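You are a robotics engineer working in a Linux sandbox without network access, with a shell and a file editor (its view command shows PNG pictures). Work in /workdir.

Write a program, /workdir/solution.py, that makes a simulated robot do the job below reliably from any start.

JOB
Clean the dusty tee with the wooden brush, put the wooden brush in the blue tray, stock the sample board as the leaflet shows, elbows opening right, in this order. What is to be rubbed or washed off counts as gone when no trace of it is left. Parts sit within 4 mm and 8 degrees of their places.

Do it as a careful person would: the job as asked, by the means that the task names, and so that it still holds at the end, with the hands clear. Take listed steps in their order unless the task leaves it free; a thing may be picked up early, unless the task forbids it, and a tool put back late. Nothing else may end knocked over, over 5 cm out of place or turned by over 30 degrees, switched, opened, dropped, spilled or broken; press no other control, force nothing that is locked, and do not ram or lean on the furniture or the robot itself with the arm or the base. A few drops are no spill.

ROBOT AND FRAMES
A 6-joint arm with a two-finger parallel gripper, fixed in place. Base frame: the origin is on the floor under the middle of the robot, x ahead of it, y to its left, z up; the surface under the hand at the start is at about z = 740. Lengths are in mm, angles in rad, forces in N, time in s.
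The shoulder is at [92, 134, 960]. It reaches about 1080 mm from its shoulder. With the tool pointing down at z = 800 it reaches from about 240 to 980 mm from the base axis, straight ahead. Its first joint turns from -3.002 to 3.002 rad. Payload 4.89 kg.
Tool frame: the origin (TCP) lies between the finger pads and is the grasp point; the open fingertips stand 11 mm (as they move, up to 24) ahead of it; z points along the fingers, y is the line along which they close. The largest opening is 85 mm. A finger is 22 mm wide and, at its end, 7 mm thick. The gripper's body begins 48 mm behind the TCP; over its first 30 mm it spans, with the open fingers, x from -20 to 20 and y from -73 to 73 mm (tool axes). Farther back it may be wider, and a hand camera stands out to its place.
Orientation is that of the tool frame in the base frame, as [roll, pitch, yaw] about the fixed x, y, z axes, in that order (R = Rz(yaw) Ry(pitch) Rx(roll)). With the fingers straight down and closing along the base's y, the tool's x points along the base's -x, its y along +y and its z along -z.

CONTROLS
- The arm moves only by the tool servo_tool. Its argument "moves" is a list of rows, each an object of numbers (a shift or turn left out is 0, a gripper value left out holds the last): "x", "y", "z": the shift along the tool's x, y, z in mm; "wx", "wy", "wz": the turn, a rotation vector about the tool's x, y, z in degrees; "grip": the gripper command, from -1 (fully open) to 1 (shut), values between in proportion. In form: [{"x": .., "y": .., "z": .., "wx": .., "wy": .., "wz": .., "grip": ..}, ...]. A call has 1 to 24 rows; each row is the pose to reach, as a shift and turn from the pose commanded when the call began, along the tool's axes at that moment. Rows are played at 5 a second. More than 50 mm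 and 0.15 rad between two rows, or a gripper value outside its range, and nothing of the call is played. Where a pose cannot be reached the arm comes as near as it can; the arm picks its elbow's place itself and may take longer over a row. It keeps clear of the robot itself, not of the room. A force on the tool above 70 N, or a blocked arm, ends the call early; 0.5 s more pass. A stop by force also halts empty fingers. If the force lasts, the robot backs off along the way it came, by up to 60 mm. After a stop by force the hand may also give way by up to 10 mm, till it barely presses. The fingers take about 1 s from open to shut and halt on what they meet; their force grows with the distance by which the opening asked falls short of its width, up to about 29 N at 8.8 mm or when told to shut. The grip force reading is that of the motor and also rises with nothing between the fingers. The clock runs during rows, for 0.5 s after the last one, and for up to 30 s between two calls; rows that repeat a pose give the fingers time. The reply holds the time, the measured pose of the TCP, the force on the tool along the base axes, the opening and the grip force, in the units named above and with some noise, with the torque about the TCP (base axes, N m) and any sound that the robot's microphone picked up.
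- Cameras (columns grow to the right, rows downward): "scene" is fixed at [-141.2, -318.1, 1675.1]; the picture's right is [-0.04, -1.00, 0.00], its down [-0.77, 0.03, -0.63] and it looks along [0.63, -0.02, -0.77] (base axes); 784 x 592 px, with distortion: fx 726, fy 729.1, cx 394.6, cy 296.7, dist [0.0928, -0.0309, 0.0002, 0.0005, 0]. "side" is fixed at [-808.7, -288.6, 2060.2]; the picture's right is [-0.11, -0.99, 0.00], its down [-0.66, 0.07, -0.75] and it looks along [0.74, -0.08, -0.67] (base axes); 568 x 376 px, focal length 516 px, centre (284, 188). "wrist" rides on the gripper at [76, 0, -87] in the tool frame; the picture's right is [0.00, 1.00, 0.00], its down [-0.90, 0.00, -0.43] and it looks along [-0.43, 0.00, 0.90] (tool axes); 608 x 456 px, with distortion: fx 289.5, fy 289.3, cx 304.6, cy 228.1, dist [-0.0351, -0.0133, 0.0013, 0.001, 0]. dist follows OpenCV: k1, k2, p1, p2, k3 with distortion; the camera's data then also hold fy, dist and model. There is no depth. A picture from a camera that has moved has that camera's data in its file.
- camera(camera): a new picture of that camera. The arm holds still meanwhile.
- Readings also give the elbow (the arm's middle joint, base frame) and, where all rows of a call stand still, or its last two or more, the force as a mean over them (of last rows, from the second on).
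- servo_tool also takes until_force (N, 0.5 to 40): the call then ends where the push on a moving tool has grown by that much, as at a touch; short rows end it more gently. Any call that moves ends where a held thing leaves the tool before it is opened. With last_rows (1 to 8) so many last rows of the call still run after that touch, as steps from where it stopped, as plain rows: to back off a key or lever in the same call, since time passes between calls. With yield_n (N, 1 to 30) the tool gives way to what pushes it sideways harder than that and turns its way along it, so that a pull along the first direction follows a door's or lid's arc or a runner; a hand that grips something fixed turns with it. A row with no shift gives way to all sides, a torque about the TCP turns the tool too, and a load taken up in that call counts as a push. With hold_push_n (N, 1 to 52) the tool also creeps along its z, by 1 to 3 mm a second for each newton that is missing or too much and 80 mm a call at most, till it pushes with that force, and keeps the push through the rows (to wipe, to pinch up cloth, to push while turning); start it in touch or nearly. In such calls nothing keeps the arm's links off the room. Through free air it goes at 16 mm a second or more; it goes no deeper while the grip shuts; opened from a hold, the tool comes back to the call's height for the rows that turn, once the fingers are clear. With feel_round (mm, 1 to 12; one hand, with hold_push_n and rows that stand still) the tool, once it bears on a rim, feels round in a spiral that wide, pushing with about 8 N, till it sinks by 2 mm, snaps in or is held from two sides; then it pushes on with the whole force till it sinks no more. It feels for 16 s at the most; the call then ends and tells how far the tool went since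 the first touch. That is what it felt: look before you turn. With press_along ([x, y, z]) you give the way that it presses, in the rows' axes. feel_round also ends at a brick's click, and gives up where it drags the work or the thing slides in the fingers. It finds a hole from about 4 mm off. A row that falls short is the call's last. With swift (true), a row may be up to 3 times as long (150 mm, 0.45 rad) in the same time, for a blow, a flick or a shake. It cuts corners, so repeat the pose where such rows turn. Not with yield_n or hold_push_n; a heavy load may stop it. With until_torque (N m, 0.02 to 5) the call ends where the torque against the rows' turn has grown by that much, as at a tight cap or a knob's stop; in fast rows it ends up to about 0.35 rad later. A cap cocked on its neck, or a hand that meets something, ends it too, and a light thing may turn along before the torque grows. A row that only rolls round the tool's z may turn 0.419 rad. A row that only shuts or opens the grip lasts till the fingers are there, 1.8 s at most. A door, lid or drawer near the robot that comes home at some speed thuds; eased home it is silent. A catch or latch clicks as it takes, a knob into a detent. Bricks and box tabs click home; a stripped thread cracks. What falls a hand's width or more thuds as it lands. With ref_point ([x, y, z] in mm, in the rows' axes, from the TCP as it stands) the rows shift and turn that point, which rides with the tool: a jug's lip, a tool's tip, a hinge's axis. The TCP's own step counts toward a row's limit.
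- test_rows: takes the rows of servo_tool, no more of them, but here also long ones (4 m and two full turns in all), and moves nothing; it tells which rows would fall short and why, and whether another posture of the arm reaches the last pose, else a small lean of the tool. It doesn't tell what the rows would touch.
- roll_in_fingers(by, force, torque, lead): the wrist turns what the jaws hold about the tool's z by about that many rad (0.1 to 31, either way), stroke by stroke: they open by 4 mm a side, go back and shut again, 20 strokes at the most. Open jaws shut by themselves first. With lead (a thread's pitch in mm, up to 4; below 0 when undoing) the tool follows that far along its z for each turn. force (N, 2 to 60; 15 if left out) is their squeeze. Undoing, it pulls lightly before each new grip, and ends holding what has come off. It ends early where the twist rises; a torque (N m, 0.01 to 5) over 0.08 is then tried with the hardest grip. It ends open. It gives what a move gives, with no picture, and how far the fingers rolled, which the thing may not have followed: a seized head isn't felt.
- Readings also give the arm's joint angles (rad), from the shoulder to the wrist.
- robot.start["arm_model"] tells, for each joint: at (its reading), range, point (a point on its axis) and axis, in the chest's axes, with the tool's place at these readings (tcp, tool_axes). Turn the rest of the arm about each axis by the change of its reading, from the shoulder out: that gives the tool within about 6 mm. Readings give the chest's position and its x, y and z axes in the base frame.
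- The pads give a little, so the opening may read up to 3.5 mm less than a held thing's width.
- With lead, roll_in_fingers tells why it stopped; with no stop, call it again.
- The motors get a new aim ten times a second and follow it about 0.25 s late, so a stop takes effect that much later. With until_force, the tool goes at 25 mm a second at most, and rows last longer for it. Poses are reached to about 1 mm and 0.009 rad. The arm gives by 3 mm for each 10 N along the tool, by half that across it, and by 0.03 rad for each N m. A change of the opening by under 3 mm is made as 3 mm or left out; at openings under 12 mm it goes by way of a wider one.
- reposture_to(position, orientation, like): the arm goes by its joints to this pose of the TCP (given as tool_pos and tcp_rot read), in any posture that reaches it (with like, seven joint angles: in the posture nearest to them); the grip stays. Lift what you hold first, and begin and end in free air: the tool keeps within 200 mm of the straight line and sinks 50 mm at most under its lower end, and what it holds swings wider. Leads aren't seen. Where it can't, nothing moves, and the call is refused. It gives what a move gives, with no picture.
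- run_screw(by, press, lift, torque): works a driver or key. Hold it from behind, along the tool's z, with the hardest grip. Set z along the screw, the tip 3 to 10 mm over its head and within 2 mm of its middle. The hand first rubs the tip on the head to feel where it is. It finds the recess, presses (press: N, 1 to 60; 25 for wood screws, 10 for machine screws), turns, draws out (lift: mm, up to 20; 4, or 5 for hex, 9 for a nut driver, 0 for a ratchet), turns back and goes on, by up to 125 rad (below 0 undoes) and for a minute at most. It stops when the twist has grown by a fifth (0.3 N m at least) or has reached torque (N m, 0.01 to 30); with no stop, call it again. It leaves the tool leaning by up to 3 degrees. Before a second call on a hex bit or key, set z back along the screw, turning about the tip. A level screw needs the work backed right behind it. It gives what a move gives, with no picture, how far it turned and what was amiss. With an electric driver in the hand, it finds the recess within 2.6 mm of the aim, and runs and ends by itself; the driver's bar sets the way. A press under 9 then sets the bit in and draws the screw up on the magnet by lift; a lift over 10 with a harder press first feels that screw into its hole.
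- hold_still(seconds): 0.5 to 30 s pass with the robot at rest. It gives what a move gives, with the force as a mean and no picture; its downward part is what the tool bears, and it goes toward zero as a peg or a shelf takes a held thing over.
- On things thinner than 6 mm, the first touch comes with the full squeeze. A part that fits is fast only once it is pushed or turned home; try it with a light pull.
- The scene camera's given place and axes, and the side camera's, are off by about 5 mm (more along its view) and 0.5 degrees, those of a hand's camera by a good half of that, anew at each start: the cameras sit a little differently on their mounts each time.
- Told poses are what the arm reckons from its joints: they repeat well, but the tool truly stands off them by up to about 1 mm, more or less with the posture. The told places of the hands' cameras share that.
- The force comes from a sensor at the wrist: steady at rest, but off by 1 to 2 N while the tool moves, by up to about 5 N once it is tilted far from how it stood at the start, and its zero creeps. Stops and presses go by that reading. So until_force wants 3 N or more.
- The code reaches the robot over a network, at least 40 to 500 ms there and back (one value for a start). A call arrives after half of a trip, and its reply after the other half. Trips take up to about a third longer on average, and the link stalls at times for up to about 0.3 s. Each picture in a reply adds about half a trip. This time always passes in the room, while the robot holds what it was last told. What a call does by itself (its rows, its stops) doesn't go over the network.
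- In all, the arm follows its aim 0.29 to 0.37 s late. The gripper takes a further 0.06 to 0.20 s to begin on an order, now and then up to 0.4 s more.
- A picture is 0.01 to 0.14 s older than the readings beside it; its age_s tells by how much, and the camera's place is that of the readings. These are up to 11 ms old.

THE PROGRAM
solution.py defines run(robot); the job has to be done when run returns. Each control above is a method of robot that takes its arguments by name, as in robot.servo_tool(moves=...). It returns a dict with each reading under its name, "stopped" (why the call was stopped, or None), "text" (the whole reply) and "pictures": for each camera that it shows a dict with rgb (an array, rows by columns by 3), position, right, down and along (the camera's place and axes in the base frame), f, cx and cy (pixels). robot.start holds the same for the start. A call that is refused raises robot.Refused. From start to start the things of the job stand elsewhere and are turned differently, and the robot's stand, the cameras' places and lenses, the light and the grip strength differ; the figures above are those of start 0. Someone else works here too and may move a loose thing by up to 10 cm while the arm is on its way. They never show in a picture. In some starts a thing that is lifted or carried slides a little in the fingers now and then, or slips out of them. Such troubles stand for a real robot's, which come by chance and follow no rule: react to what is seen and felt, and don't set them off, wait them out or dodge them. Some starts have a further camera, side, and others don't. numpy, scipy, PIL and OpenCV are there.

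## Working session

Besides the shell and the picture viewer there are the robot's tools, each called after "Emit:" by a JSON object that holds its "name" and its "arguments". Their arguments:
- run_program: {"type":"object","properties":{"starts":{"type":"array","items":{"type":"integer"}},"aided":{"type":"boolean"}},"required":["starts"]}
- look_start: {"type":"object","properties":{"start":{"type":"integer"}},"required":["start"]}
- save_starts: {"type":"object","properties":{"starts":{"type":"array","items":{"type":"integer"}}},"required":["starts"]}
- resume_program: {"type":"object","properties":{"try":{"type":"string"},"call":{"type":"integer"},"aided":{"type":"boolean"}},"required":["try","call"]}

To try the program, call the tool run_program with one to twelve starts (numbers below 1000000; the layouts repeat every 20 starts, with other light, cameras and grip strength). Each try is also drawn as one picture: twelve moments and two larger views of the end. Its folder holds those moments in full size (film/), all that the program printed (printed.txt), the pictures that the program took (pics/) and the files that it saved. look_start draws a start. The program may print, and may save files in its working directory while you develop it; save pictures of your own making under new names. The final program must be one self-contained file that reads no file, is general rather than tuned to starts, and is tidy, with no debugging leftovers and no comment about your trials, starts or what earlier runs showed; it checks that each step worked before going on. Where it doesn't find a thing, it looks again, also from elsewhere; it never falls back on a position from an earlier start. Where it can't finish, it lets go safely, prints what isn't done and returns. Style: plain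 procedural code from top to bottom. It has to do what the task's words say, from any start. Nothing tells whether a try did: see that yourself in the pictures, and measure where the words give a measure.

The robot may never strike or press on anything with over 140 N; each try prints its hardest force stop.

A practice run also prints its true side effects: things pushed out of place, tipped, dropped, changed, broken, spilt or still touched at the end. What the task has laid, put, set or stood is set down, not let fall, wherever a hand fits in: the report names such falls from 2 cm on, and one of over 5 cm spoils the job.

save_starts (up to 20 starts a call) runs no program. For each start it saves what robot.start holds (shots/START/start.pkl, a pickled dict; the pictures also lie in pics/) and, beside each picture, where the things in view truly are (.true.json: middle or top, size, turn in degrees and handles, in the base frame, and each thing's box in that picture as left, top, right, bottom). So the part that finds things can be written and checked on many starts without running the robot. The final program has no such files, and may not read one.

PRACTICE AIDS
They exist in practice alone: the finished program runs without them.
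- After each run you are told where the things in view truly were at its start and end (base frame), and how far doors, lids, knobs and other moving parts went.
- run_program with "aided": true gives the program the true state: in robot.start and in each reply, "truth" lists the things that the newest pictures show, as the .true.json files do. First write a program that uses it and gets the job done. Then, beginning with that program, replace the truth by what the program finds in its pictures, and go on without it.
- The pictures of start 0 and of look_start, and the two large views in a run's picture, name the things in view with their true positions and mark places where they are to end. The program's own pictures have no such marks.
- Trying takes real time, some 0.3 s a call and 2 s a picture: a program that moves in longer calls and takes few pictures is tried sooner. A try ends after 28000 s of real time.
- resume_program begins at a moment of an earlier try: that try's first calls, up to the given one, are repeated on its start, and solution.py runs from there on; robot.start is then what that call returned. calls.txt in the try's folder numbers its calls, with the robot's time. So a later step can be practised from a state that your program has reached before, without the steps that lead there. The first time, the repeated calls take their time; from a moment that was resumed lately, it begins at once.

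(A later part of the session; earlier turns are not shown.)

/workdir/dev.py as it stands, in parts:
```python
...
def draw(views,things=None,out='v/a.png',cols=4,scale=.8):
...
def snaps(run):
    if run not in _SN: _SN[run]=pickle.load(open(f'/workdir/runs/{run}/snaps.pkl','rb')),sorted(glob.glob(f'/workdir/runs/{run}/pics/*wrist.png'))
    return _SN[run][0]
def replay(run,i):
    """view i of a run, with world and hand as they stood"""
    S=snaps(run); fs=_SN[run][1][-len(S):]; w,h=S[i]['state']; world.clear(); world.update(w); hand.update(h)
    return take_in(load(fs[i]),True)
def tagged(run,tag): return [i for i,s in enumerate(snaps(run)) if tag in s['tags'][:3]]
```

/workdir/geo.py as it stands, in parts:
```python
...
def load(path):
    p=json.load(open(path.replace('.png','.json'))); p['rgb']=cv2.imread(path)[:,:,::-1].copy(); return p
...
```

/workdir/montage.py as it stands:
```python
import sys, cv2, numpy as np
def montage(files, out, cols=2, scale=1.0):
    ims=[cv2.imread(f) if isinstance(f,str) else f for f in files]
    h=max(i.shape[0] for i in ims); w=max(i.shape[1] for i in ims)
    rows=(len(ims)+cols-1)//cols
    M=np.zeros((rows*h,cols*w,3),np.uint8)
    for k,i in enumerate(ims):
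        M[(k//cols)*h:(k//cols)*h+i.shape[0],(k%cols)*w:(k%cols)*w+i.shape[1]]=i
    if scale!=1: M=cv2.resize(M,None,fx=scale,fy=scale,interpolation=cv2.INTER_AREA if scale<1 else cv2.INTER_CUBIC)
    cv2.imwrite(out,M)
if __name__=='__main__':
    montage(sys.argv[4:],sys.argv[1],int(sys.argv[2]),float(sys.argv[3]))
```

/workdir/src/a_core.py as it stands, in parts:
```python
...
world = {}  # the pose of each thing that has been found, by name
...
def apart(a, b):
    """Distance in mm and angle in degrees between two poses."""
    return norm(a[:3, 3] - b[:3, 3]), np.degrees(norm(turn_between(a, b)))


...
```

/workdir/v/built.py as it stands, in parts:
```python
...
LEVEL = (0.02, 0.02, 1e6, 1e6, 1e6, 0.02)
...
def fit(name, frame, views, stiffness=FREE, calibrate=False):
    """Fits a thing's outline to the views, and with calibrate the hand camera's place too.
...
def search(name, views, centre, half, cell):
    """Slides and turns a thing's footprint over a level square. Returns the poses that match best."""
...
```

Emit:
{"name": "run_program", "arguments": {"starts": [108,110,115,100,105,107,111,112,113,114,117,123]}}

```text
start 108: the program ran to its end; ended at 1479 s after 652 calls; force stops 0; side effects: none; picture: runs/050_start108/film.png
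truly, at the start (base frame, mm): wooden brush middle [484.0, -471.0, 758.0], turned 26.0 degrees; dusty tee middle [444.0, -315.0, 753.0], turned 64.0 degrees; sample tray top [408.0, -540.0, 744.0], turned -143.0 degrees; large sample tee middle [913.0, -92.0, 756.0], turned -103.0 degrees; large sample elbow middle [635.0, -223.0, 756.0], turned -167.0 degrees; small sample coupler middle [703.0, -102.0, 753.0], turned -74.0 degrees; small sample elbow middle [743.0, -1.0, 753.0], turned 139.0 degrees
truly, at the end (base frame, mm): wooden brush middle [415.0, -549.0, 750.0], turned -52.0 degrees; dusty tee middle [792.0, -212.0, 779.0], turned 45.0 degrees; sample tray top [408.0, -540.0, 744.0], turned -143.0 degrees; large sample tee middle [812.0, -302.0, 783.0], turned 45.0 degrees; large sample elbow middle [720.0, -395.0, 783.0], turned -136.0 degrees; small sample coupler middle [715.0, -290.0, 777.0], turned 68.0 degrees; small sample elbow middle [635.0, -371.0, 779.0], turned 39.0 degrees; brush rest middle [499.0, -468.0, 750.0], turned -43.0 degrees; sample board leaflet middle [970.0, -466.0, 873.0], turned -144.0 degrees; blue tray middle [408.0, -540.0, 750.0], turned -143.0 degrees
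TROUBLE 565 inspect the brush has slid or drooped in the fingers
Done: the tee is brushed, the brush is in the tray and the board is stocked.
end t 1479 calls 652 pics 156 real 813

start 110: the program ran to its end; ended at 1260 s after 595 calls; force stops 0; side effects: none; picture: runs/050_start110/film.png
truly, at the start (base frame, mm): wooden brush middle [474.0, -506.0, 762.0], turned -137.0 degrees; dusty tee middle [447.0, -238.0, 753.0], turned -161.0 degrees; sample tray top [420.0, -547.0, 744.0], turned -132.0 degrees; large sample tee middle [824.0, 94.0, 756.0], turned 65.0 degrees; large sample elbow middle [500.0, -117.0, 756.0], turned -33.0 degrees; small sample coupler middle [585.0, -45.0, 753.0], turned -72.0 degrees; small sample elbow middle [778.0, -14.0, 753.0], turned 139.0 degrees; blue tray middle [420.0, -547.0, 750.0], turned -132.0 degrees; brush rest middle [456.0, -390.0, 750.0], turned -35.0 degrees
truly, at the end (base frame, mm): wooden brush middle [429.0, -554.0, 750.0], turned -42.0 degrees; dusty tee middle [722.0, -143.0, 779.0], turned -136.0 degrees; sample tray top [420.0, -547.0, 744.0], turned -132.0 degrees; large sample tee middle [741.0, -233.0, 783.0], turned 45.0 degrees; large sample elbow middle [648.0, -325.0, 783.0], turned -136.0 degrees; small sample coupler middle [644.0, -220.0, 777.0], turned -97.0 degrees; small sample elbow middle [563.0, -299.0, 779.0], turned 37.0 degrees; sample board leaflet middle [790.0, -453.0, 873.0], turned -125.0 degrees; brush rest middle [456.0, -390.0, 750.0], turned -35.0 degrees; blue tray middle [420.0, -547.0, 750.0], turned -132.0 degrees
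Done: the tee is brushed, the brush is in the tray and the board is stocked.
end t 1260 calls 595 pics 144 real 719

start 115: the program ran to its end; ended at 1582 s after 600 calls; force stops 0; side effects: none; picture: runs/050_start115/film.png
truly, at the start (base frame, mm): wooden brush middle [504.0, -512.0, 765.0], turned 16.0 degrees; dusty tee middle [517.0, -144.0, 753.0], turned 143.0 degrees; sample tray top [453.0, -551.0, 744.0], turned -132.0 degrees; large sample tee middle [862.0, 42.0, 756.0], turned 145.0 degrees; large sample elbow middle [568.0, -228.0, 756.0], turned -152.0 degrees; small sample coupler middle [612.0, -109.0, 753.0], turned -4.0 degrees; small sample elbow middle [744.0, -23.0, 753.0], turned -54.0 degrees
truly, at the end (base frame, mm): wooden brush middle [462.0, -558.0, 750.0], turned -41.0 degrees; dusty tee middle [758.0, -177.0, 779.0], turned 44.0 degrees; sample tray top [453.0, -551.0, 744.0], turned -132.0 degrees; large sample tee middle [777.0, -267.0, 783.0], turned 45.0 degrees; large sample elbow middle [685.0, -359.0, 783.0], turned -134.0 degrees; small sample coupler middle [680.0, -255.0, 777.0], turned 38.0 degrees; small sample elbow middle [600.0, -336.0, 779.0], turned 41.0 degrees; sample board leaflet middle [841.0, -475.0, 873.0], turned -137.0 degrees; brush rest middle [523.0, -457.0, 750.0], turned -32.0 degrees; blue tray middle [453.0, -551.0, 750.0], turned -132.0 degrees
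TROUBLE 866 inspect the brush has slid or drooped in the fingers
Done: the tee is brushed, the brush is in the tray and the board is stocked.
end t 1582 calls 600 pics 149 real 807

start 100: the program ran to its end; ended at 1319 s after 653 calls; force stops 0; side effects: none; picture: runs/050_start100/film.png
truly, at the start (base frame, mm): wooden brush middle [316.0, -512.0, 763.0], turned 75.0 degrees; dusty tee middle [406.0, -375.0, 753.0], turned -44.0 degrees; sample tray top [320.0, -615.0, 744.0], turned -135.0 degrees; large sample tee middle [742.0, -177.0, 756.0], turned 33.0 degrees; large sample elbow middle [506.0, -296.0, 756.0], turned -30.0 degrees; small sample coupler middle [558.0, -220.0, 753.0], turned -12.0 degrees; small sample elbow middle [648.0, -142.0, 753.0], turned -45.0 degrees
truly, at the end (base frame, mm): wooden brush middle [328.0, -625.0, 750.0], turned 135.0 degrees; dusty tee middle [686.0, -320.0, 779.0], turned -135.0 degrees; sample tray top [320.0, -615.0, 744.0], turned -135.0 degrees; large sample tee middle [705.0, -409.0, 783.0], turned 45.0 degrees; large sample elbow middle [613.0, -502.0, 783.0], turned -136.0 degrees; small sample coupler middle [609.0, -397.0, 777.0], turned -34.0 degrees; small sample elbow middle [529.0, -477.0, 779.0], turned 38.0 degrees; brush rest middle [395.0, -525.0, 750.0], turned -35.0 degrees; blue tray middle [320.0, -615.0, 750.0], turned -135.0 degrees; sample board leaflet middle [896.0, -541.0, 873.0], turned -136.0 degrees
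TROUBLE 626 inspect the brush has slid or drooped in the fingers
TROUBLE 894 pick the large elbow has moved
TROUBLE 912 pick the large elbow has moved
TROUBLE 931 pick the large elbow has moved
TROUBLE 949 pick the large elbow has moved
TROUBLE 967 pick the large elbow has moved
Done: the tee is brushed, the brush is in the tray and the board is stocked.
end t 1319 calls 653 pics 172 real 752

start 105: the program ran to its end; ended at 1421 s after 582 calls; force stops 0; side effects: none; picture: runs/050_start105/film.png
truly, at the start (base frame, mm): wooden brush middle [416.0, -406.0, 763.0], turned 93.0 degrees; dusty tee middle [493.0, -269.0, 753.0], turned 26.0 degrees; sample tray top [379.0, -484.0, 744.0], turned -155.0 degrees; large sample tee middle [919.0, -55.0, 756.0], turned 171.0 degrees; large sample elbow middle [600.0, -203.0, 756.0], turned 114.0 degrees; small sample coupler middle [677.0, -96.0, 753.0], turned -68.0 degrees; small sample elbow middle [797.0, 4.0, 753.0], turned -80.0 degrees
truly, at the end (base frame, mm): wooden brush middle [385.0, -495.0, 750.0], turned -66.0 degrees; dusty tee middle [758.0, -178.0, 779.0], turned 45.0 degrees; sample tray top [379.0, -484.0, 744.0], turned -155.0 degrees; large sample tee middle [777.0, -268.0, 783.0], turned 45.0 degrees; large sample elbow middle [684.0, -359.0, 783.0], turned 37.0 degrees; small sample coupler middle [680.0, -256.0, 777.0], turned 178.0 degrees; small sample elbow middle [600.0, -336.0, 779.0], turned 38.0 degrees; brush rest middle [481.0, -427.0, 750.0], turned -55.0 degrees; sample board leaflet middle [877.0, -502.0, 873.0], turned -126.0 degrees; blue tray middle [379.0, -484.0, 750.0], turned -155.0 degrees
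Done: the tee is brushed, the brush is in the tray and the board is stocked.
end t 1421 calls 582 pics 142 real 769

start 107: the program ran to its end; ended at 1445 s after 624 calls; force stops 0; side effects: none; picture: runs/050_start107/film.png
truly, at the start (base frame, mm): wooden brush middle [553.0, -609.0, 755.0], turned -138.0 degrees; dusty tee middle [413.0, -347.0, 753.0], turned -51.0 degrees; sample tray top [387.0, -743.0, 744.0], turned -147.0 degrees; large sample tee middle [790.0, -187.0, 756.0], turned 71.0 degrees; large sample elbow middle [523.0, -288.0, 756.0], turned -170.0 degrees; small sample coupler middle [584.0, -231.0, 753.0], turned -40.0 degrees; small sample elbow middle [640.0, -145.0, 753.0], turned 49.0 degrees
truly, at the end (base frame, mm): wooden brush middle [393.0, -753.0, 750.0], turned -57.0 degrees; dusty tee middle [686.0, -318.0, 779.0], turned -135.0 degrees; sample tray top [387.0, -743.0, 744.0], turned -147.0 degrees; large sample tee middle [705.0, -408.0, 783.0], turned 45.0 degrees; large sample elbow middle [613.0, -500.0, 783.0], turned -135.0 degrees; small sample coupler middle [609.0, -396.0, 777.0], turned -143.0 degrees; small sample elbow middle [529.0, -477.0, 779.0], turned 39.0 degrees; brush rest middle [440.0, -564.0, 750.0], turned -30.0 degrees; blue tray middle [387.0, -743.0, 750.0], turned -147.0 degrees; sample board leaflet middle [866.0, -594.0, 873.0], turned -144.0 degrees
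TROUBLE 634 inspect the brush has slid or drooped in the fingers
Done: the tee is brushed, the brush is in the tray and the board is stocked.
end t 1445 calls 624 pics 152 real 783

start 111: the program ran to its end; ended at 376 s after 190 calls; force stops 0; side effects: none; picture: runs/050_start111/film.png
truly, at the start (base frame, mm): wooden brush middle [615.0, -629.0, 754.0], turned 80.0 degrees; dusty tee middle [473.0, -445.0, 753.0], turned -20.0 degrees; sample tray top [470.0, -746.0, 744.0], turned -124.0 degrees; large sample tee middle [1007.0, -192.0, 756.0], turned -165.0 degrees; large sample elbow middle [593.0, -321.0, 756.0], turned -104.0 degrees; small sample coupler middle [668.0, -264.0, 753.0], turned -28.0 degrees; small sample elbow middle [760.0, -145.0, 753.0], turned 69.0 degrees
truly, at the end (base frame, mm): wooden brush middle [803.0, -473.0, 766.0], turned 110.0 degrees; dusty tee middle [655.0, -495.0, 791.0], turned 36.0 degrees; sample tray top [470.0, -746.0, 744.0], turned -124.0 degrees; large sample tee middle [1007.0, -192.0, 756.0], turned -165.0 degrees; large sample elbow middle [593.0, -321.0, 756.0], turned -104.0 degrees; small sample coupler middle [668.0, -264.0, 753.0], turned -28.0 degrees; small sample elbow middle [760.0, -145.0, 753.0], turned 69.0 degrees; sample board leaflet middle [966.0, -664.0, 873.0], turned -135.0 degrees; brush rest middle [515.0, -602.0, 750.0], turned -43.0 degrees; blue tray middle [470.0, -746.0, 750.0], turned -124.0 degrees
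TROUBLE 248 travel the brush slipped
TROUBLE 302 put no way to put the brush down
TROUBLE 346 travel the brush slipped
TROUBLE 372 bring no way to take hold of the brush
Not done: cleaning the tee, putting the brush in the tray, stocking the board, the last check (no way to take hold of the brush).
end t 376 calls 190 pics 50 real 273

start 112: the program ran to its end; ended at 1292 s after 621 calls; force stops 0; side effects: none; picture: runs/050_start112/film.png
truly, at the start (base frame, mm): wooden brush middle [341.0, -561.0, 765.0], turned 95.0 degrees; dusty tee middle [446.0, -419.0, 753.0], turned -131.0 degrees; sample tray top [406.0, -738.0, 744.0], turned -127.0 degrees; large sample tee middle [912.0, -294.0, 756.0], turned -82.0 degrees; large sample elbow middle [548.0, -337.0, 756.0], turned -9.0 degrees; small sample coupler middle [597.0, -266.0, 753.0], turned -59.0 degrees; small sample elbow middle [786.0, -215.0, 753.0], turned -122.0 degrees
truly, at the end (base frame, mm): wooden brush middle [416.0, -745.0, 750.0], turned 142.0 degrees; dusty tee middle [721.0, -354.0, 779.0], turned -135.0 degrees; sample tray top [406.0, -738.0, 744.0], turned -127.0 degrees; large sample tee middle [740.0, -444.0, 783.0], turned 45.0 degrees; large sample elbow middle [649.0, -536.0, 783.0], turned -134.0 degrees; small sample coupler middle [644.0, -432.0, 777.0], turned -125.0 degrees; small sample elbow middle [564.0, -513.0, 779.0], turned 31.0 degrees; brush rest middle [395.0, -547.0, 750.0], turned -21.0 degrees; sample board leaflet middle [877.0, -634.0, 873.0], turned -128.0 degrees; blue tray middle [406.0, -738.0, 750.0], turned -127.0 degrees
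TROUBLE 428 inspect the brush has slid or drooped in the fingers
Done: the tee is brushed, the brush is in the tray and the board is stocked.
end t 1292 calls 621 pics 152 real 731

start 113: the program ran to its end; ended at 1800 s after 799 calls; force stops 0; side effects: none; picture: runs/050_start113/film.png
truly, at the start (base frame, mm): wooden brush middle [500.0, -595.0, 755.0], turned 138.0 degrees; dusty tee middle [503.0, -349.0, 753.0], turned 66.0 degrees; sample tray top [397.0, -627.0, 744.0], turned -124.0 degrees; large sample tee middle [842.0, -34.0, 756.0], turned 0.0 degrees; large sample elbow middle [640.0, -309.0, 756.0], turned -103.0 degrees; small sample coupler middle [687.0, -174.0, 753.0], turned -58.0 degrees; small sample elbow middle [757.0, -112.0, 753.0], turned 179.0 degrees; brush rest middle [454.0, -526.0, 750.0], turned -24.0 degrees; blue tray middle [397.0, -627.0, 750.0], turned -124.0 degrees
truly, at the end (base frame, mm): wooden brush middle [407.0, -633.0, 750.0], turned -35.0 degrees; dusty tee middle [793.0, -283.0, 779.0], turned 45.0 degrees; sample tray top [397.0, -628.0, 744.0], turned -124.0 degrees; large sample tee middle [811.0, -373.0, 783.0], turned 45.0 degrees; large sample elbow middle [719.0, -466.0, 783.0], turned 38.0 degrees; small sample coupler middle [715.0, -361.0, 777.0], turned 158.0 degrees; small sample elbow middle [635.0, -442.0, 779.0], turned 41.0 degrees; sample board leaflet middle [870.0, -659.0, 873.0], turned -143.0 degrees; brush rest middle [454.0, -525.0, 750.0], turned -24.0 degrees; blue tray middle [397.0, -628.0, 750.0], turned -124.0 degrees
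TROUBLE 565 inspect the brush has slid or drooped in the fingers
TROUBLE 711 travel the brush slipped
TROUBLE 934 inspect the brush has slid or drooped in the fingers
TROUBLE 1097 inspect the brush has slid or drooped in the fingers
TROUBLE 1232 inspect the brush has slid or drooped in the fingers
Done: the tee is brushed, the brush is in the tray and the board is stocked.
end t 1800 calls 799 pics 189 real 949

start 114: the program ran to its end; ended at 1472 s after 710 calls; force stops 0; side effects: none; picture: runs/050_start114/film.png
truly, at the start (base frame, mm): wooden brush middle [349.0, -579.0, 765.0], turned -37.0 degrees; dusty tee middle [378.0, -349.0, 753.0], turned 8.0 degrees; sample tray top [281.0, -599.0, 744.0], turned -135.0 degrees; large sample tee middle [778.0, -117.0, 756.0], turned -61.0 degrees; large sample elbow middle [471.0, -255.0, 756.0], turned 35.0 degrees; small sample coupler middle [562.0, -213.0, 753.0], turned -27.0 degrees; small sample elbow middle [574.0, -119.0, 753.0], turned -36.0 degrees
truly, at the end (base frame, mm): wooden brush middle [290.0, -607.0, 750.0], turned -45.0 degrees; dusty tee middle [651.0, -283.0, 779.0], turned -135.0 degrees; sample tray top [281.0, -599.0, 744.0], turned -135.0 degrees; large sample tee middle [670.0, -373.0, 783.0], turned 45.0 degrees; large sample elbow middle [577.0, -465.0, 783.0], turned 38.0 degrees; small sample coupler middle [574.0, -361.0, 777.0], turned -108.0 degrees; small sample elbow middle [493.0, -441.0, 779.0], turned 37.0 degrees; brush rest middle [367.0, -525.0, 750.0], turned -62.0 degrees; sample board leaflet middle [806.0, -525.0, 873.0], turned -118.0 degrees; blue tray middle [281.0, -599.0, 750.0], turned -135.0 degrees
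TROUBLE 422 inspect the brush has slid or drooped in the fingers
TROUBLE 528 inspect the brush has slid or drooped in the fingers
TROUBLE 542 travel the brush slipped
TROUBLE 749 inspect the brush has slid or drooped in the fingers
Done: the tee is brushed, the brush is in the tray and the board is stocked.
end t 1472 calls 710 pics 177 real 827

start 117: the program ran to its end; ended at 1658 s after 731 calls; force stops 0; side effects: none; picture: runs/050_start117/film.png
truly, at the start (base frame, mm): wooden brush middle [555.0, -516.0, 763.0], turned 3.0 degrees; dusty tee middle [501.0, -322.0, 753.0], turned -80.0 degrees; sample tray top [403.0, -605.0, 744.0], turned -141.0 degrees; large sample tee middle [830.0, -165.0, 756.0], turned 106.0 degrees; large sample elbow middle [570.0, -255.0, 756.0], turned 139.0 degrees; small sample coupler middle [618.0, -202.0, 753.0], turned -54.0 degrees; small sample elbow middle [711.0, -93.0, 753.0], turned -31.0 degrees
truly, at the end (base frame, mm): wooden brush middle [411.0, -613.0, 750.0], turned -51.0 degrees; dusty tee middle [757.0, -248.0, 779.0], turned -135.0 degrees; sample tray top [403.0, -605.0, 744.0], turned -141.0 degrees; large sample tee middle [776.0, -338.0, 783.0], turned 45.0 degrees; large sample elbow middle [685.0, -430.0, 783.0], turned -135.0 degrees; small sample coupler middle [680.0, -326.0, 777.0], turned 36.0 degrees; small sample elbow middle [599.0, -406.0, 779.0], turned 38.0 degrees; brush rest middle [498.0, -487.0, 750.0], turned -35.0 degrees; sample board leaflet middle [850.0, -659.0, 873.0], turned -134.0 degrees; blue tray middle [403.0, -605.0, 750.0], turned -141.0 degrees
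TROUBLE 504 inspect the tee has moved on its peg
TROUBLE 658 inspect the brush has slid or drooped in the fingers
TROUBLE 875 inspect the brush has slid or drooped in the fingers
Done: the tee is brushed, the brush is in the tray and the board is stocked.
end t 1658 calls 731 pics 179 real 863

start 123: the program ran to its end; ended at 1431 s after 653 calls; force stops 0; side effects: none; picture: runs/050_start123/film.png
truly, at the start (base frame, mm): wooden brush middle [334.0, -429.0, 761.0], turned 96.0 degrees; dusty tee middle [517.0, -315.0, 753.0], turned 90.0 degrees; sample tray top [354.0, -529.0, 744.0], turned -126.0 degrees; large sample tee middle [890.0, -171.0, 756.0], turned -52.0 degrees; large sample elbow middle [569.0, -199.0, 756.0], turned 67.0 degrees; small sample coupler middle [653.0, -135.0, 753.0], turned -63.0 degrees; small sample elbow middle [745.0, -31.0, 753.0], turned 96.0 degrees
truly, at the end (base frame, mm): wooden brush middle [365.0, -536.0, 750.0], turned -36.0 degrees; dusty tee middle [757.0, -248.0, 779.0], turned 44.0 degrees; sample tray top [354.0, -529.0, 744.0], turned -126.0 degrees; large sample tee middle [777.0, -338.0, 783.0], turned 45.0 degrees; large sample elbow middle [685.0, -430.0, 783.0], turned -135.0 degrees; small sample coupler middle [680.0, -326.0, 777.0], turned -83.0 degrees; small sample elbow middle [599.0, -406.0, 779.0], turned 37.0 degrees; sample board leaflet middle [842.0, -602.0, 873.0], turned -125.0 degrees; brush rest middle [415.0, -429.0, 750.0], turned -26.0 degrees; blue tray middle [354.0, -529.0, 750.0], turned -126.0 degrees
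TROUBLE 65 pick the fingers met something beside the brush
TROUBLE 85 pick the fingers met something beside the brush
TROUBLE 105 pick the fingers met something beside the brush
TROUBLE 126 pick the fingers met something beside the brush
TROUBLE 1132 pick the large elbow has moved
Done: the tee is brushed, the brush is in the tray and the board is stocked.
end t 1431 calls 653 pics 160 real 800
```

```bash
cd /workdir; f(){ sed -E 's/ p[0-9]+\]/]/; s/the commanded pose.*one//; s/stopped: stopped in//; s/ up\[/ [/' | cut -c1-${1:-110}; }; awk -F'[[ ]' '$2>240' runs/050_start111/log.txt | grep "locate\|pick \|TROUBLE" | f; cat > t24.py <<'E'
from dev import *
ims=[]
run='050_start111'; v=replay(run,len(snaps(run))-2); w,h=pickle.load(open(f'runs/{run}/states.pkl','rb'))[187]; world.update(w); ims+=draw([v],{'brush':world['brush']},None)
for run,t in (('050_start100',894),('050_start123',1132),('050_start123',60)):
    L=open(f'runs/{run}/log.txt').read(); import re
    c=int(re.search(r'c(\d+) p\d+\] TROUBLE in pick the '+('large' if t>100 else 'fingers'),L)[1]); i=[k for k in tagged(run,'pick') if snaps(run)[k]['call']<=c][-1]
    v=replay(run,i); n='large elbow' if t>100 else 'brush'; F,sh,cn=fit(n,world[n],[v],LEVEL); print(run,round(sh,2),cn,np.round(apart(F,world[n]),1)); ims+=draw([v],{n:world[n]},None)
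montage(ims,'v/a.png',2,.8)
E
python t24.py
```

```text
[248 c120] TROUBLE in travel the brush slipped
[288 c148] locate -> brush [798.0, -474.6, 763.0] x113.8 [0.19, -0.62, 0.76]
[288 c148] pick brush tilt 26 w 19.5
[302 c153] pick -> w 15.7
[302 c153] TROUBLE in put no way to put the brush down
[325 c167] locate -> brush [799.6, -474.1, 764.7] x110.6 [0.19, -0.7, 0.69]
[325 c167] pick brush tilt 28 w 19.5
[339 c172] pick -> w 15.7
[346 c174] TROUBLE in travel the brush slipped
[372 c188] locate -> brush [804.8, -480.3, 767.7] x110.0 [0.24, -0.96, -0.12]
[372 c188] TROUBLE in bring no way to take hold of the brush
050_start100 0.39 101 [5.8 1.8]
050_start123 0.57 114 [6.7 3.2]
050_start123 0.65 113 [0.2 0.1]
```

View /workdir/v/a.png

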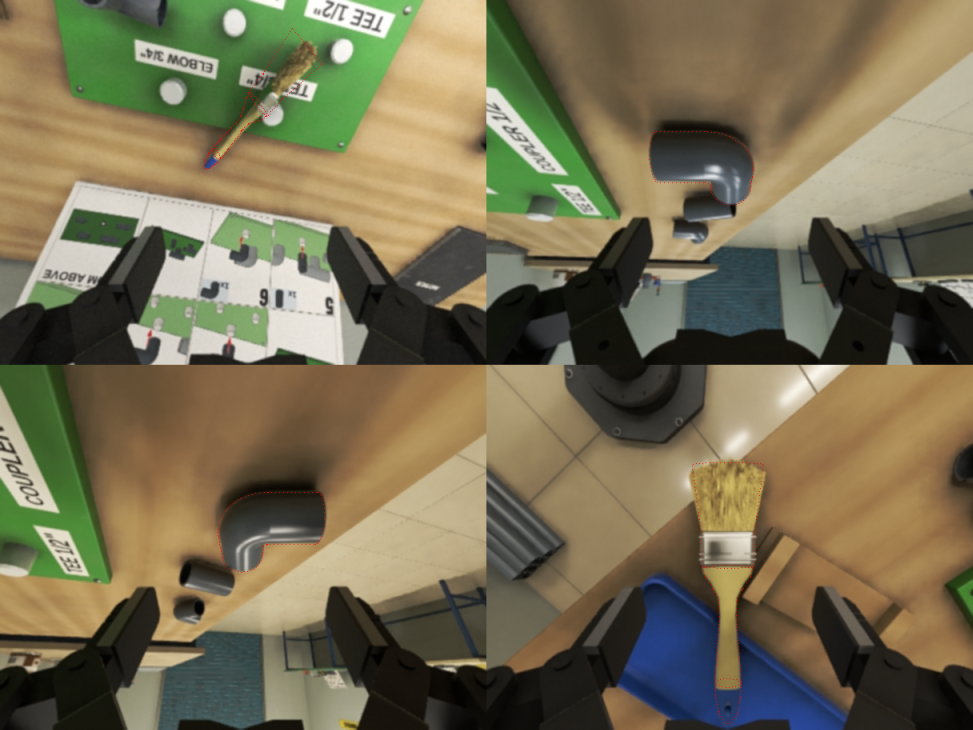

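```bash
cd /workdir && wc -l src/*.py && cat src/a_core.py src/b_shapes.py
```

```text
  197 src/a_core.py
   86 src/b_shapes.py
  167 src/c_vision.py
   77 src/d_clear.py
  229 src/e_find.py
  254 src/f_handle.py
  195 src/g_clean.py
   62 src/h_run.py
 1267 total
"""Cleans the dusty tee with the brush, puts the brush in the tray and stocks the sample board.

Lengths are in mm. A pose is a 4 x 4 matrix in the base frame.
"""
from contextlib import suppress
from functools import lru_cache

import cv2
import numpy as np
from numpy.linalg import inv, norm
from scipy.ndimage import map_coordinates
from scipy.spatial.transform import Rotation

X, Y, UP = np.eye(3)
TABLE = 740.0
OPEN = 85.0
BODY_HALF = (150, 215)  # half the robot's body along x and y

hand = {}   # the robot, its arm's measures and its latest readings
world = {}  # the pose of each thing that has been found, by name


class Trouble(Exception):
    """A step did not go as planned."""


# ---------------------------------------------------------------- geometry

def unit(v):
    return v / norm(v, axis=-1, keepdims=True)


def level(degrees):
    return np.array([np.cos(np.radians(degrees)), np.sin(np.radians(degrees)), 0.0])


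def heading(v):
    return np.degrees(np.arctan2(v[1], v[0]))


def angle(a, b):
    return np.degrees(np.arccos(np.clip(unit(a) @ unit(b), -1, 1)))


def pose(origin, z=UP, x=X):
    """The frame with this z axis whose x axis is nearest to x."""
    z = unit(np.asarray(z, float))
    x = unit(x - z * (x @ z))
    frame = np.eye(4)
    frame[:3] = np.c_[x, np.cross(z, x), z, origin]
    return frame


def motion(shift, turn):
    frame = np.eye(4)
    frame[:3] = np.c_[Rotation.from_rotvec(turn).as_matrix(), shift]
    return frame


def shifted(frame, shift):
    frame = frame.copy()
    frame[..., :3, 3] += shift
    return frame


def spun(frame, degrees):
    """The frame turned about the upright through its origin."""
    return shifted(motion(0 * UP, UP * np.radians(degrees)) @ shifted(frame, -frame[:3, 3]), frame[:3, 3])


def backed(tool, distance):
    return shifted(tool, -tool[:3, 2] * distance)


def apply(frame, points):
    return points @ np.swapaxes(frame[..., :3, :3], -1, -2) + frame[..., None, :3, 3]


def turn_between(a, b):
    return Rotation.from_matrix(a[:3, :3].T @ b[:3, :3]).as_rotvec()


def apart(a, b):
    """Distance in mm and angle in degrees between two poses."""
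    return norm(a[:3, 3] - b[:3, 3]), np.degrees(norm(turn_between(a, b)))


# ---------------------------------------------------------------- the arm's reach

def measure_arm(start):
    model = start["arm_model"]
    points = np.array(model["point"]) + start["chest position"]
    tcp = np.array(model["tcp"]) + start["chest position"]
    along, across = unit(np.array(model["tool_axes"][2])), unit(np.array(model["axis"][1]))
    length = (tcp - points[5]) @ along
    wrist = tcp - along * length
    link = lambda a, b: norm(np.cross(a - b, across))
    hand.update(shoulder=np.r_[points[0][:2], points[1][2]], length=length, offset=(wrist - points[0]) @ across,
                knee=link(wrist, points[4]), reach=link(points[3], points[1]) + link(points[4], points[3]))


def wrist_axes(position, along):
    """For a tool's place and direction: the wrist's centre, the elbow's axis and the fifth joint's axis."""
    centre = position - along * hand["length"]
    out = centre - hand["shoulder"]
    radius = np.hypot(out[..., 0], out[..., 1])
    bearing = np.arctan2(out[..., 1], out[..., 0]) - np.arcsin(np.minimum(hand["offset"] / radius, 1))
    across = np.stack([-np.sin(bearing), np.cos(bearing), 0 * bearing], -1)
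    return centre, across, unit(np.cross(across, along))


def roll_of(tool):
    fifth = wrist_axes(tool[..., :3, 3], tool[..., :3, 2])[2]
    return np.arctan2(-(fifth * tool[..., :3, 1]).sum(-1), (fifth * tool[..., :3, 0]).sum(-1))


def reachable(tool):
    centre, across, fifth = wrist_axes(tool[..., :3, 3], tool[..., :3, 2])
    fourth = centre + fifth * hand["knee"] - across * hand["offset"]
    span = norm(fourth - hand["shoulder"], axis=-1)
    ahead = (np.cross(across, UP) * (fourth - hand["shoulder"])).sum(-1)
    off_body = norm(np.maximum(np.abs(fourth[..., :2]) - BODY_HALF, 0), axis=-1)
    return ((span < hand["reach"] - 12) & (span > 210) & (ahead > 80) & ((off_body > 85) | (fourth[..., 2] > 1020))
            & (np.abs(roll_of(tool)) < 2.9) & (np.abs((across * tool[..., :3, 2]).sum(-1)) < 0.92)
            & (tool[..., 2, 2] < -0.3))


def outward(point):
    return unit((point - hand["shoulder"]) * [1, 1, 0])


# ---------------------------------------------------------------- moving

def note(reply):
    hand["pose"] = motion(reply["tool_pos"], Rotation.from_euler("xyz", reply["tcp_rot"]).as_rotvec())
    hand["width"] = reply["grip_width"]
    return reply


def play(poses, **options):
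    """Moves through the poses. Returns False if the robot stopped on the way."""
    for first in range(0, len(poses), 24):
        rows = []
        for goal in poses[first:first + 24]:
            shift = (goal[:3, 3] - hand["pose"][:3, 3]) @ hand["pose"][:3, :3]
            turn = np.degrees(turn_between(hand["pose"], goal))
            rows.append(dict(zip(("x", "y", "z", "wx", "wy", "wz"), np.r_[shift, turn].tolist())))
        stopped = note(hand["robot"].servo_tool(moves=rows, **options))["stopped"]
        if hand["load"] and hand["width"] < hand["load"]["width"] - 5:
            raise Trouble(f"the {hand['load']['name']} slipped")
        if stopped:
            return False
        if max(apart(hand["pose"], goal)) > 6:
            raise Trouble("the arm fell short of a pose")
    return True


def straight(start, goal, step=40):
    turn = turn_between(start, goal)
    shift = goal[:3, 3] - start[:3, 3]
    count = int(max(1, np.ceil(norm(shift) / step), np.ceil(norm(turn) / 0.12)))
    return [shifted(start @ motion([0, 0, 0], turn * k / count), shift * k / count) for k in range(1, count + 1)]


def swing(start, goal):
    """Poses along the straight line between two poses that take the last joint the way it can go."""
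    rolls = roll_of(start), roll_of(goal)
    count = len(straight(start, goal))
    while True:
        poses = []
        for share in np.arange(1, count + 1) / count:
            position = start[:3, 3] * (1 - share) + goal[:3, 3] * share
            along = unit(start[:3, 2] * (1 - share) + goal[:3, 2] * share)
            roll = rolls[0] * (1 - share) + rolls[1] * share
            poses.append(pose(position, along, wrist_axes(position, along)[2]) @ motion([0, 0, 0], UP * roll))
        if max(apart(a, b)[1] for a, b in zip([start] + poses, poses)) < 7.2:
            return poses
        count = int(count * 1.2) + 1


def move(*goals, step=40):
    poses = []
    for goal in goals:
        poses += straight(poses[-1] if poses else hand["pose"], goal, step)
    if not play(poses):
        raise Trouble("a move was stopped")


def feel(goal, step, force):
    """Moves until something is touched. Returns how much of the way is left."""
    play(straight(hand["pose"], goal, step), until_force=force)
    return apart(hand["pose"], goal)[0]


def jaws(width):
    note(hand["robot"].servo_tool(moves=[{"grip": float(1 - 2 * min(width, OPEN) / OPEN)}]))
    return hand["width"]


# ---------------------------------------------------------------- what the things look like
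# A shape lists its convex pieces, as corner points, under their colours.

def block(xs, ys, zs):
    return np.array([[x, y, z] for x in xs for y in ys for z in zs], float)


def ring(centre, axis, radius, other=None):
    """An oval round an axis in the x-z plane, with this radius along y and the other across."""
    turns = np.linspace(0, 2 * np.pi, 20, endpoint=False)
    flat = np.c_[radius * np.cos(turns), (other or radius) * np.sin(turns), 0 * turns]
    return apply(pose(centre, axis, Y), flat)


def tube(*rings):
    return [np.r_[a, b] for a, b in zip(rings, rings[1:])]


def fitting(kind, radius, arm):
    """The origin lies where the legs meet, the leg for the peg points down and the others lie along x."""
    mouth = ring(-UP * arm, UP, radius)
    if kind == "coupler":
        return tube(mouth, ring(UP * arm, UP, radius))
    if kind == "tee":
        return tube(mouth, ring(0 * UP, UP, radius)) + tube(ring(-X * arm, X, radius), ring(X * arm, X, radius))
    bend = [ring(radius * (X * (1 - np.cos(a)) - UP * (1 - np.sin(a))), UP * np.cos(a) + X * np.sin(a), radius)
            for a in np.linspace(0, np.pi / 2, 6)]
    return [np.r_[mouth, bend[0]], np.vstack(bend), np.r_[bend[-1], ring(X * arm, X, radius)]]


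# The parts in the leaflet's order: kind, radius, length of a leg, and their peg's place on the board.
PARTS = {"large tee": ("tee", 16.2, 46.3, (-60, 50)),
         "large elbow": ("elbow", 16.2, 46.3, (55, 50)),
         "dusty tee": ("tee", 13.4, 39.1, (-110, -27)),
         "coupler": ("coupler", 13.4, 25.5, (0, -27)),
         "small elbow": ("elbow", 13.4, 39.1, (100, -27))}
LEGS = {"tee": (-UP, X, -X), "elbow": (-UP, X), "coupler": (-UP, UP)}
TWINS = {"tee": pose(0 * UP, UP, -X), "elbow": pose(0 * UP, -X, -UP), "coupler": pose(0 * UP, -UP)}
PEG_HEIGHT, BOARD_THICKNESS, BOARD_HALF = 20.0, 12.0, (175, 85)

SHAPES = {name: {"grey": fitting(*part[:3])} for name, part in PARTS.items()}
SHAPES["board"] = {"green": [block((-1, 1), (-1, 1), (-1, 0)) * [*BOARD_HALF, BOARD_THICKNESS]], "not green": []}
for _, radius, _, (x, y) in PARTS.values():
    peg = [ring([x, y, z], UP, 0.76 * radius - less) for z, less in ((0, 0), (PEG_HEIGHT - 1, 0), (PEG_HEIGHT, 1))]
    SHAPES["board"]["not green"] += [np.vstack(peg), block((x - 44, x + 44), (y - 41, y - 21), [0])]

# The brush lies in its x-y plane with the bristles toward x.
SHAPES["brush"] = {colour: tube(*[ring(X * x, X, wide, thick) for x, wide, thick in profile]) for colour, profile in (
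    ("yellow", ((-65, 9.8, 4.8), (-45, 8.8, 4.8), (-12, 6.2, 4.5), (0, 6.8, 4.5), (8, 11, 5), (18, 17, 5.5), (25, 18, 5.5))),
    ("blue", ((-97, 3, 2), (-88, 7.5, 4), (-76, 9.6, 4.8), (-65, 9.8, 4.8))),
    (None, ((25, 19, 6), (50, 19, 6), (97, 25, 6))))}
SHAPES["tray"] = {"blue": [np.vstack([ring([x, y, z], UP, 12) for x, y, z in block((-118, 118), (-38, 38), (0, 20))])]}
# The leaflet's origin is the middle of its lower edge, and its prop is on the side of y.
SHAPES["leaflet"] = {"plain": [block((-210, 210), [0], (0, 20)), block((-210, 210), [0], (20, 297))],
                     None: [block((-210, 210), (0, 100), (0, 297))]}

# How each thing rests on the table, at a heading of zero.
RESTING = {name: pose(UP * (TABLE + part[1]), Y) for name, part in PARTS.items()}
RESTING.update(board=pose(UP * (TABLE + BOARD_THICKNESS)), brush=pose(UP * (TABLE + 6)), tray=pose(UP * TABLE),
               leaflet=motion(UP * TABLE, -X * np.radians(27)))

# The boxes that the hand keeps clear of, by their lowest and highest corners.
SOLIDS = {name: [piece for pieces in shape.values() for piece in pieces] for name, shape in SHAPES.items()}
SOLIDS["tray"] = [wall * side for side in ([1, 1, 1], [-1, -1, 1])
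                  for wall in (block((-130, 130), (45, 51), (0, 20)), block((125, 131), (-50, 50), (0, 20)))]
SOLIDS = {name: np.array([[box.min(0), box.max(0)] for box in boxes]) for name, boxes in SOLIDS.items()}


def fingertip(width):
    """How far the fingertips stand ahead of the TCP."""
    return np.sqrt(57 ** 2 - (width / 2 - 5) ** 2) - 33


def hand_boxes(width):
    """The hand in the tool frame: pads, fingers, knuckles, links, palm, body, socket, camera and its bracket."""
    half, tip = width / 2, fingertip(width)
    finger = [block((-11, 11), (half, half + 7.5), (tip - 39, tip)),
              block((-11, 11), (half + 7, half + 14), (tip - 45, tip - 6)),
              block((-14, 14), (half + 5, half + 33), (tip - 60, tip - 42)),
              block((-19.5, 19.5), (half - 5, 62 + 0.16 * width), (-100, tip - 55))]
    return [box * [1, side, 1] for box in finger for side in (1, -1)] + [
        block((-19.5, 19.5), (-30, 30), (-100, -53)), block((-38, 38), (-40, 40), (-190, -85)),
        block((-53, -30), (-20, 20), (-125, -88)), block((65, 101), (-30, 30), (-122, -86)),
        block((35, 90), (-25, 25), (-135, -112))]
```

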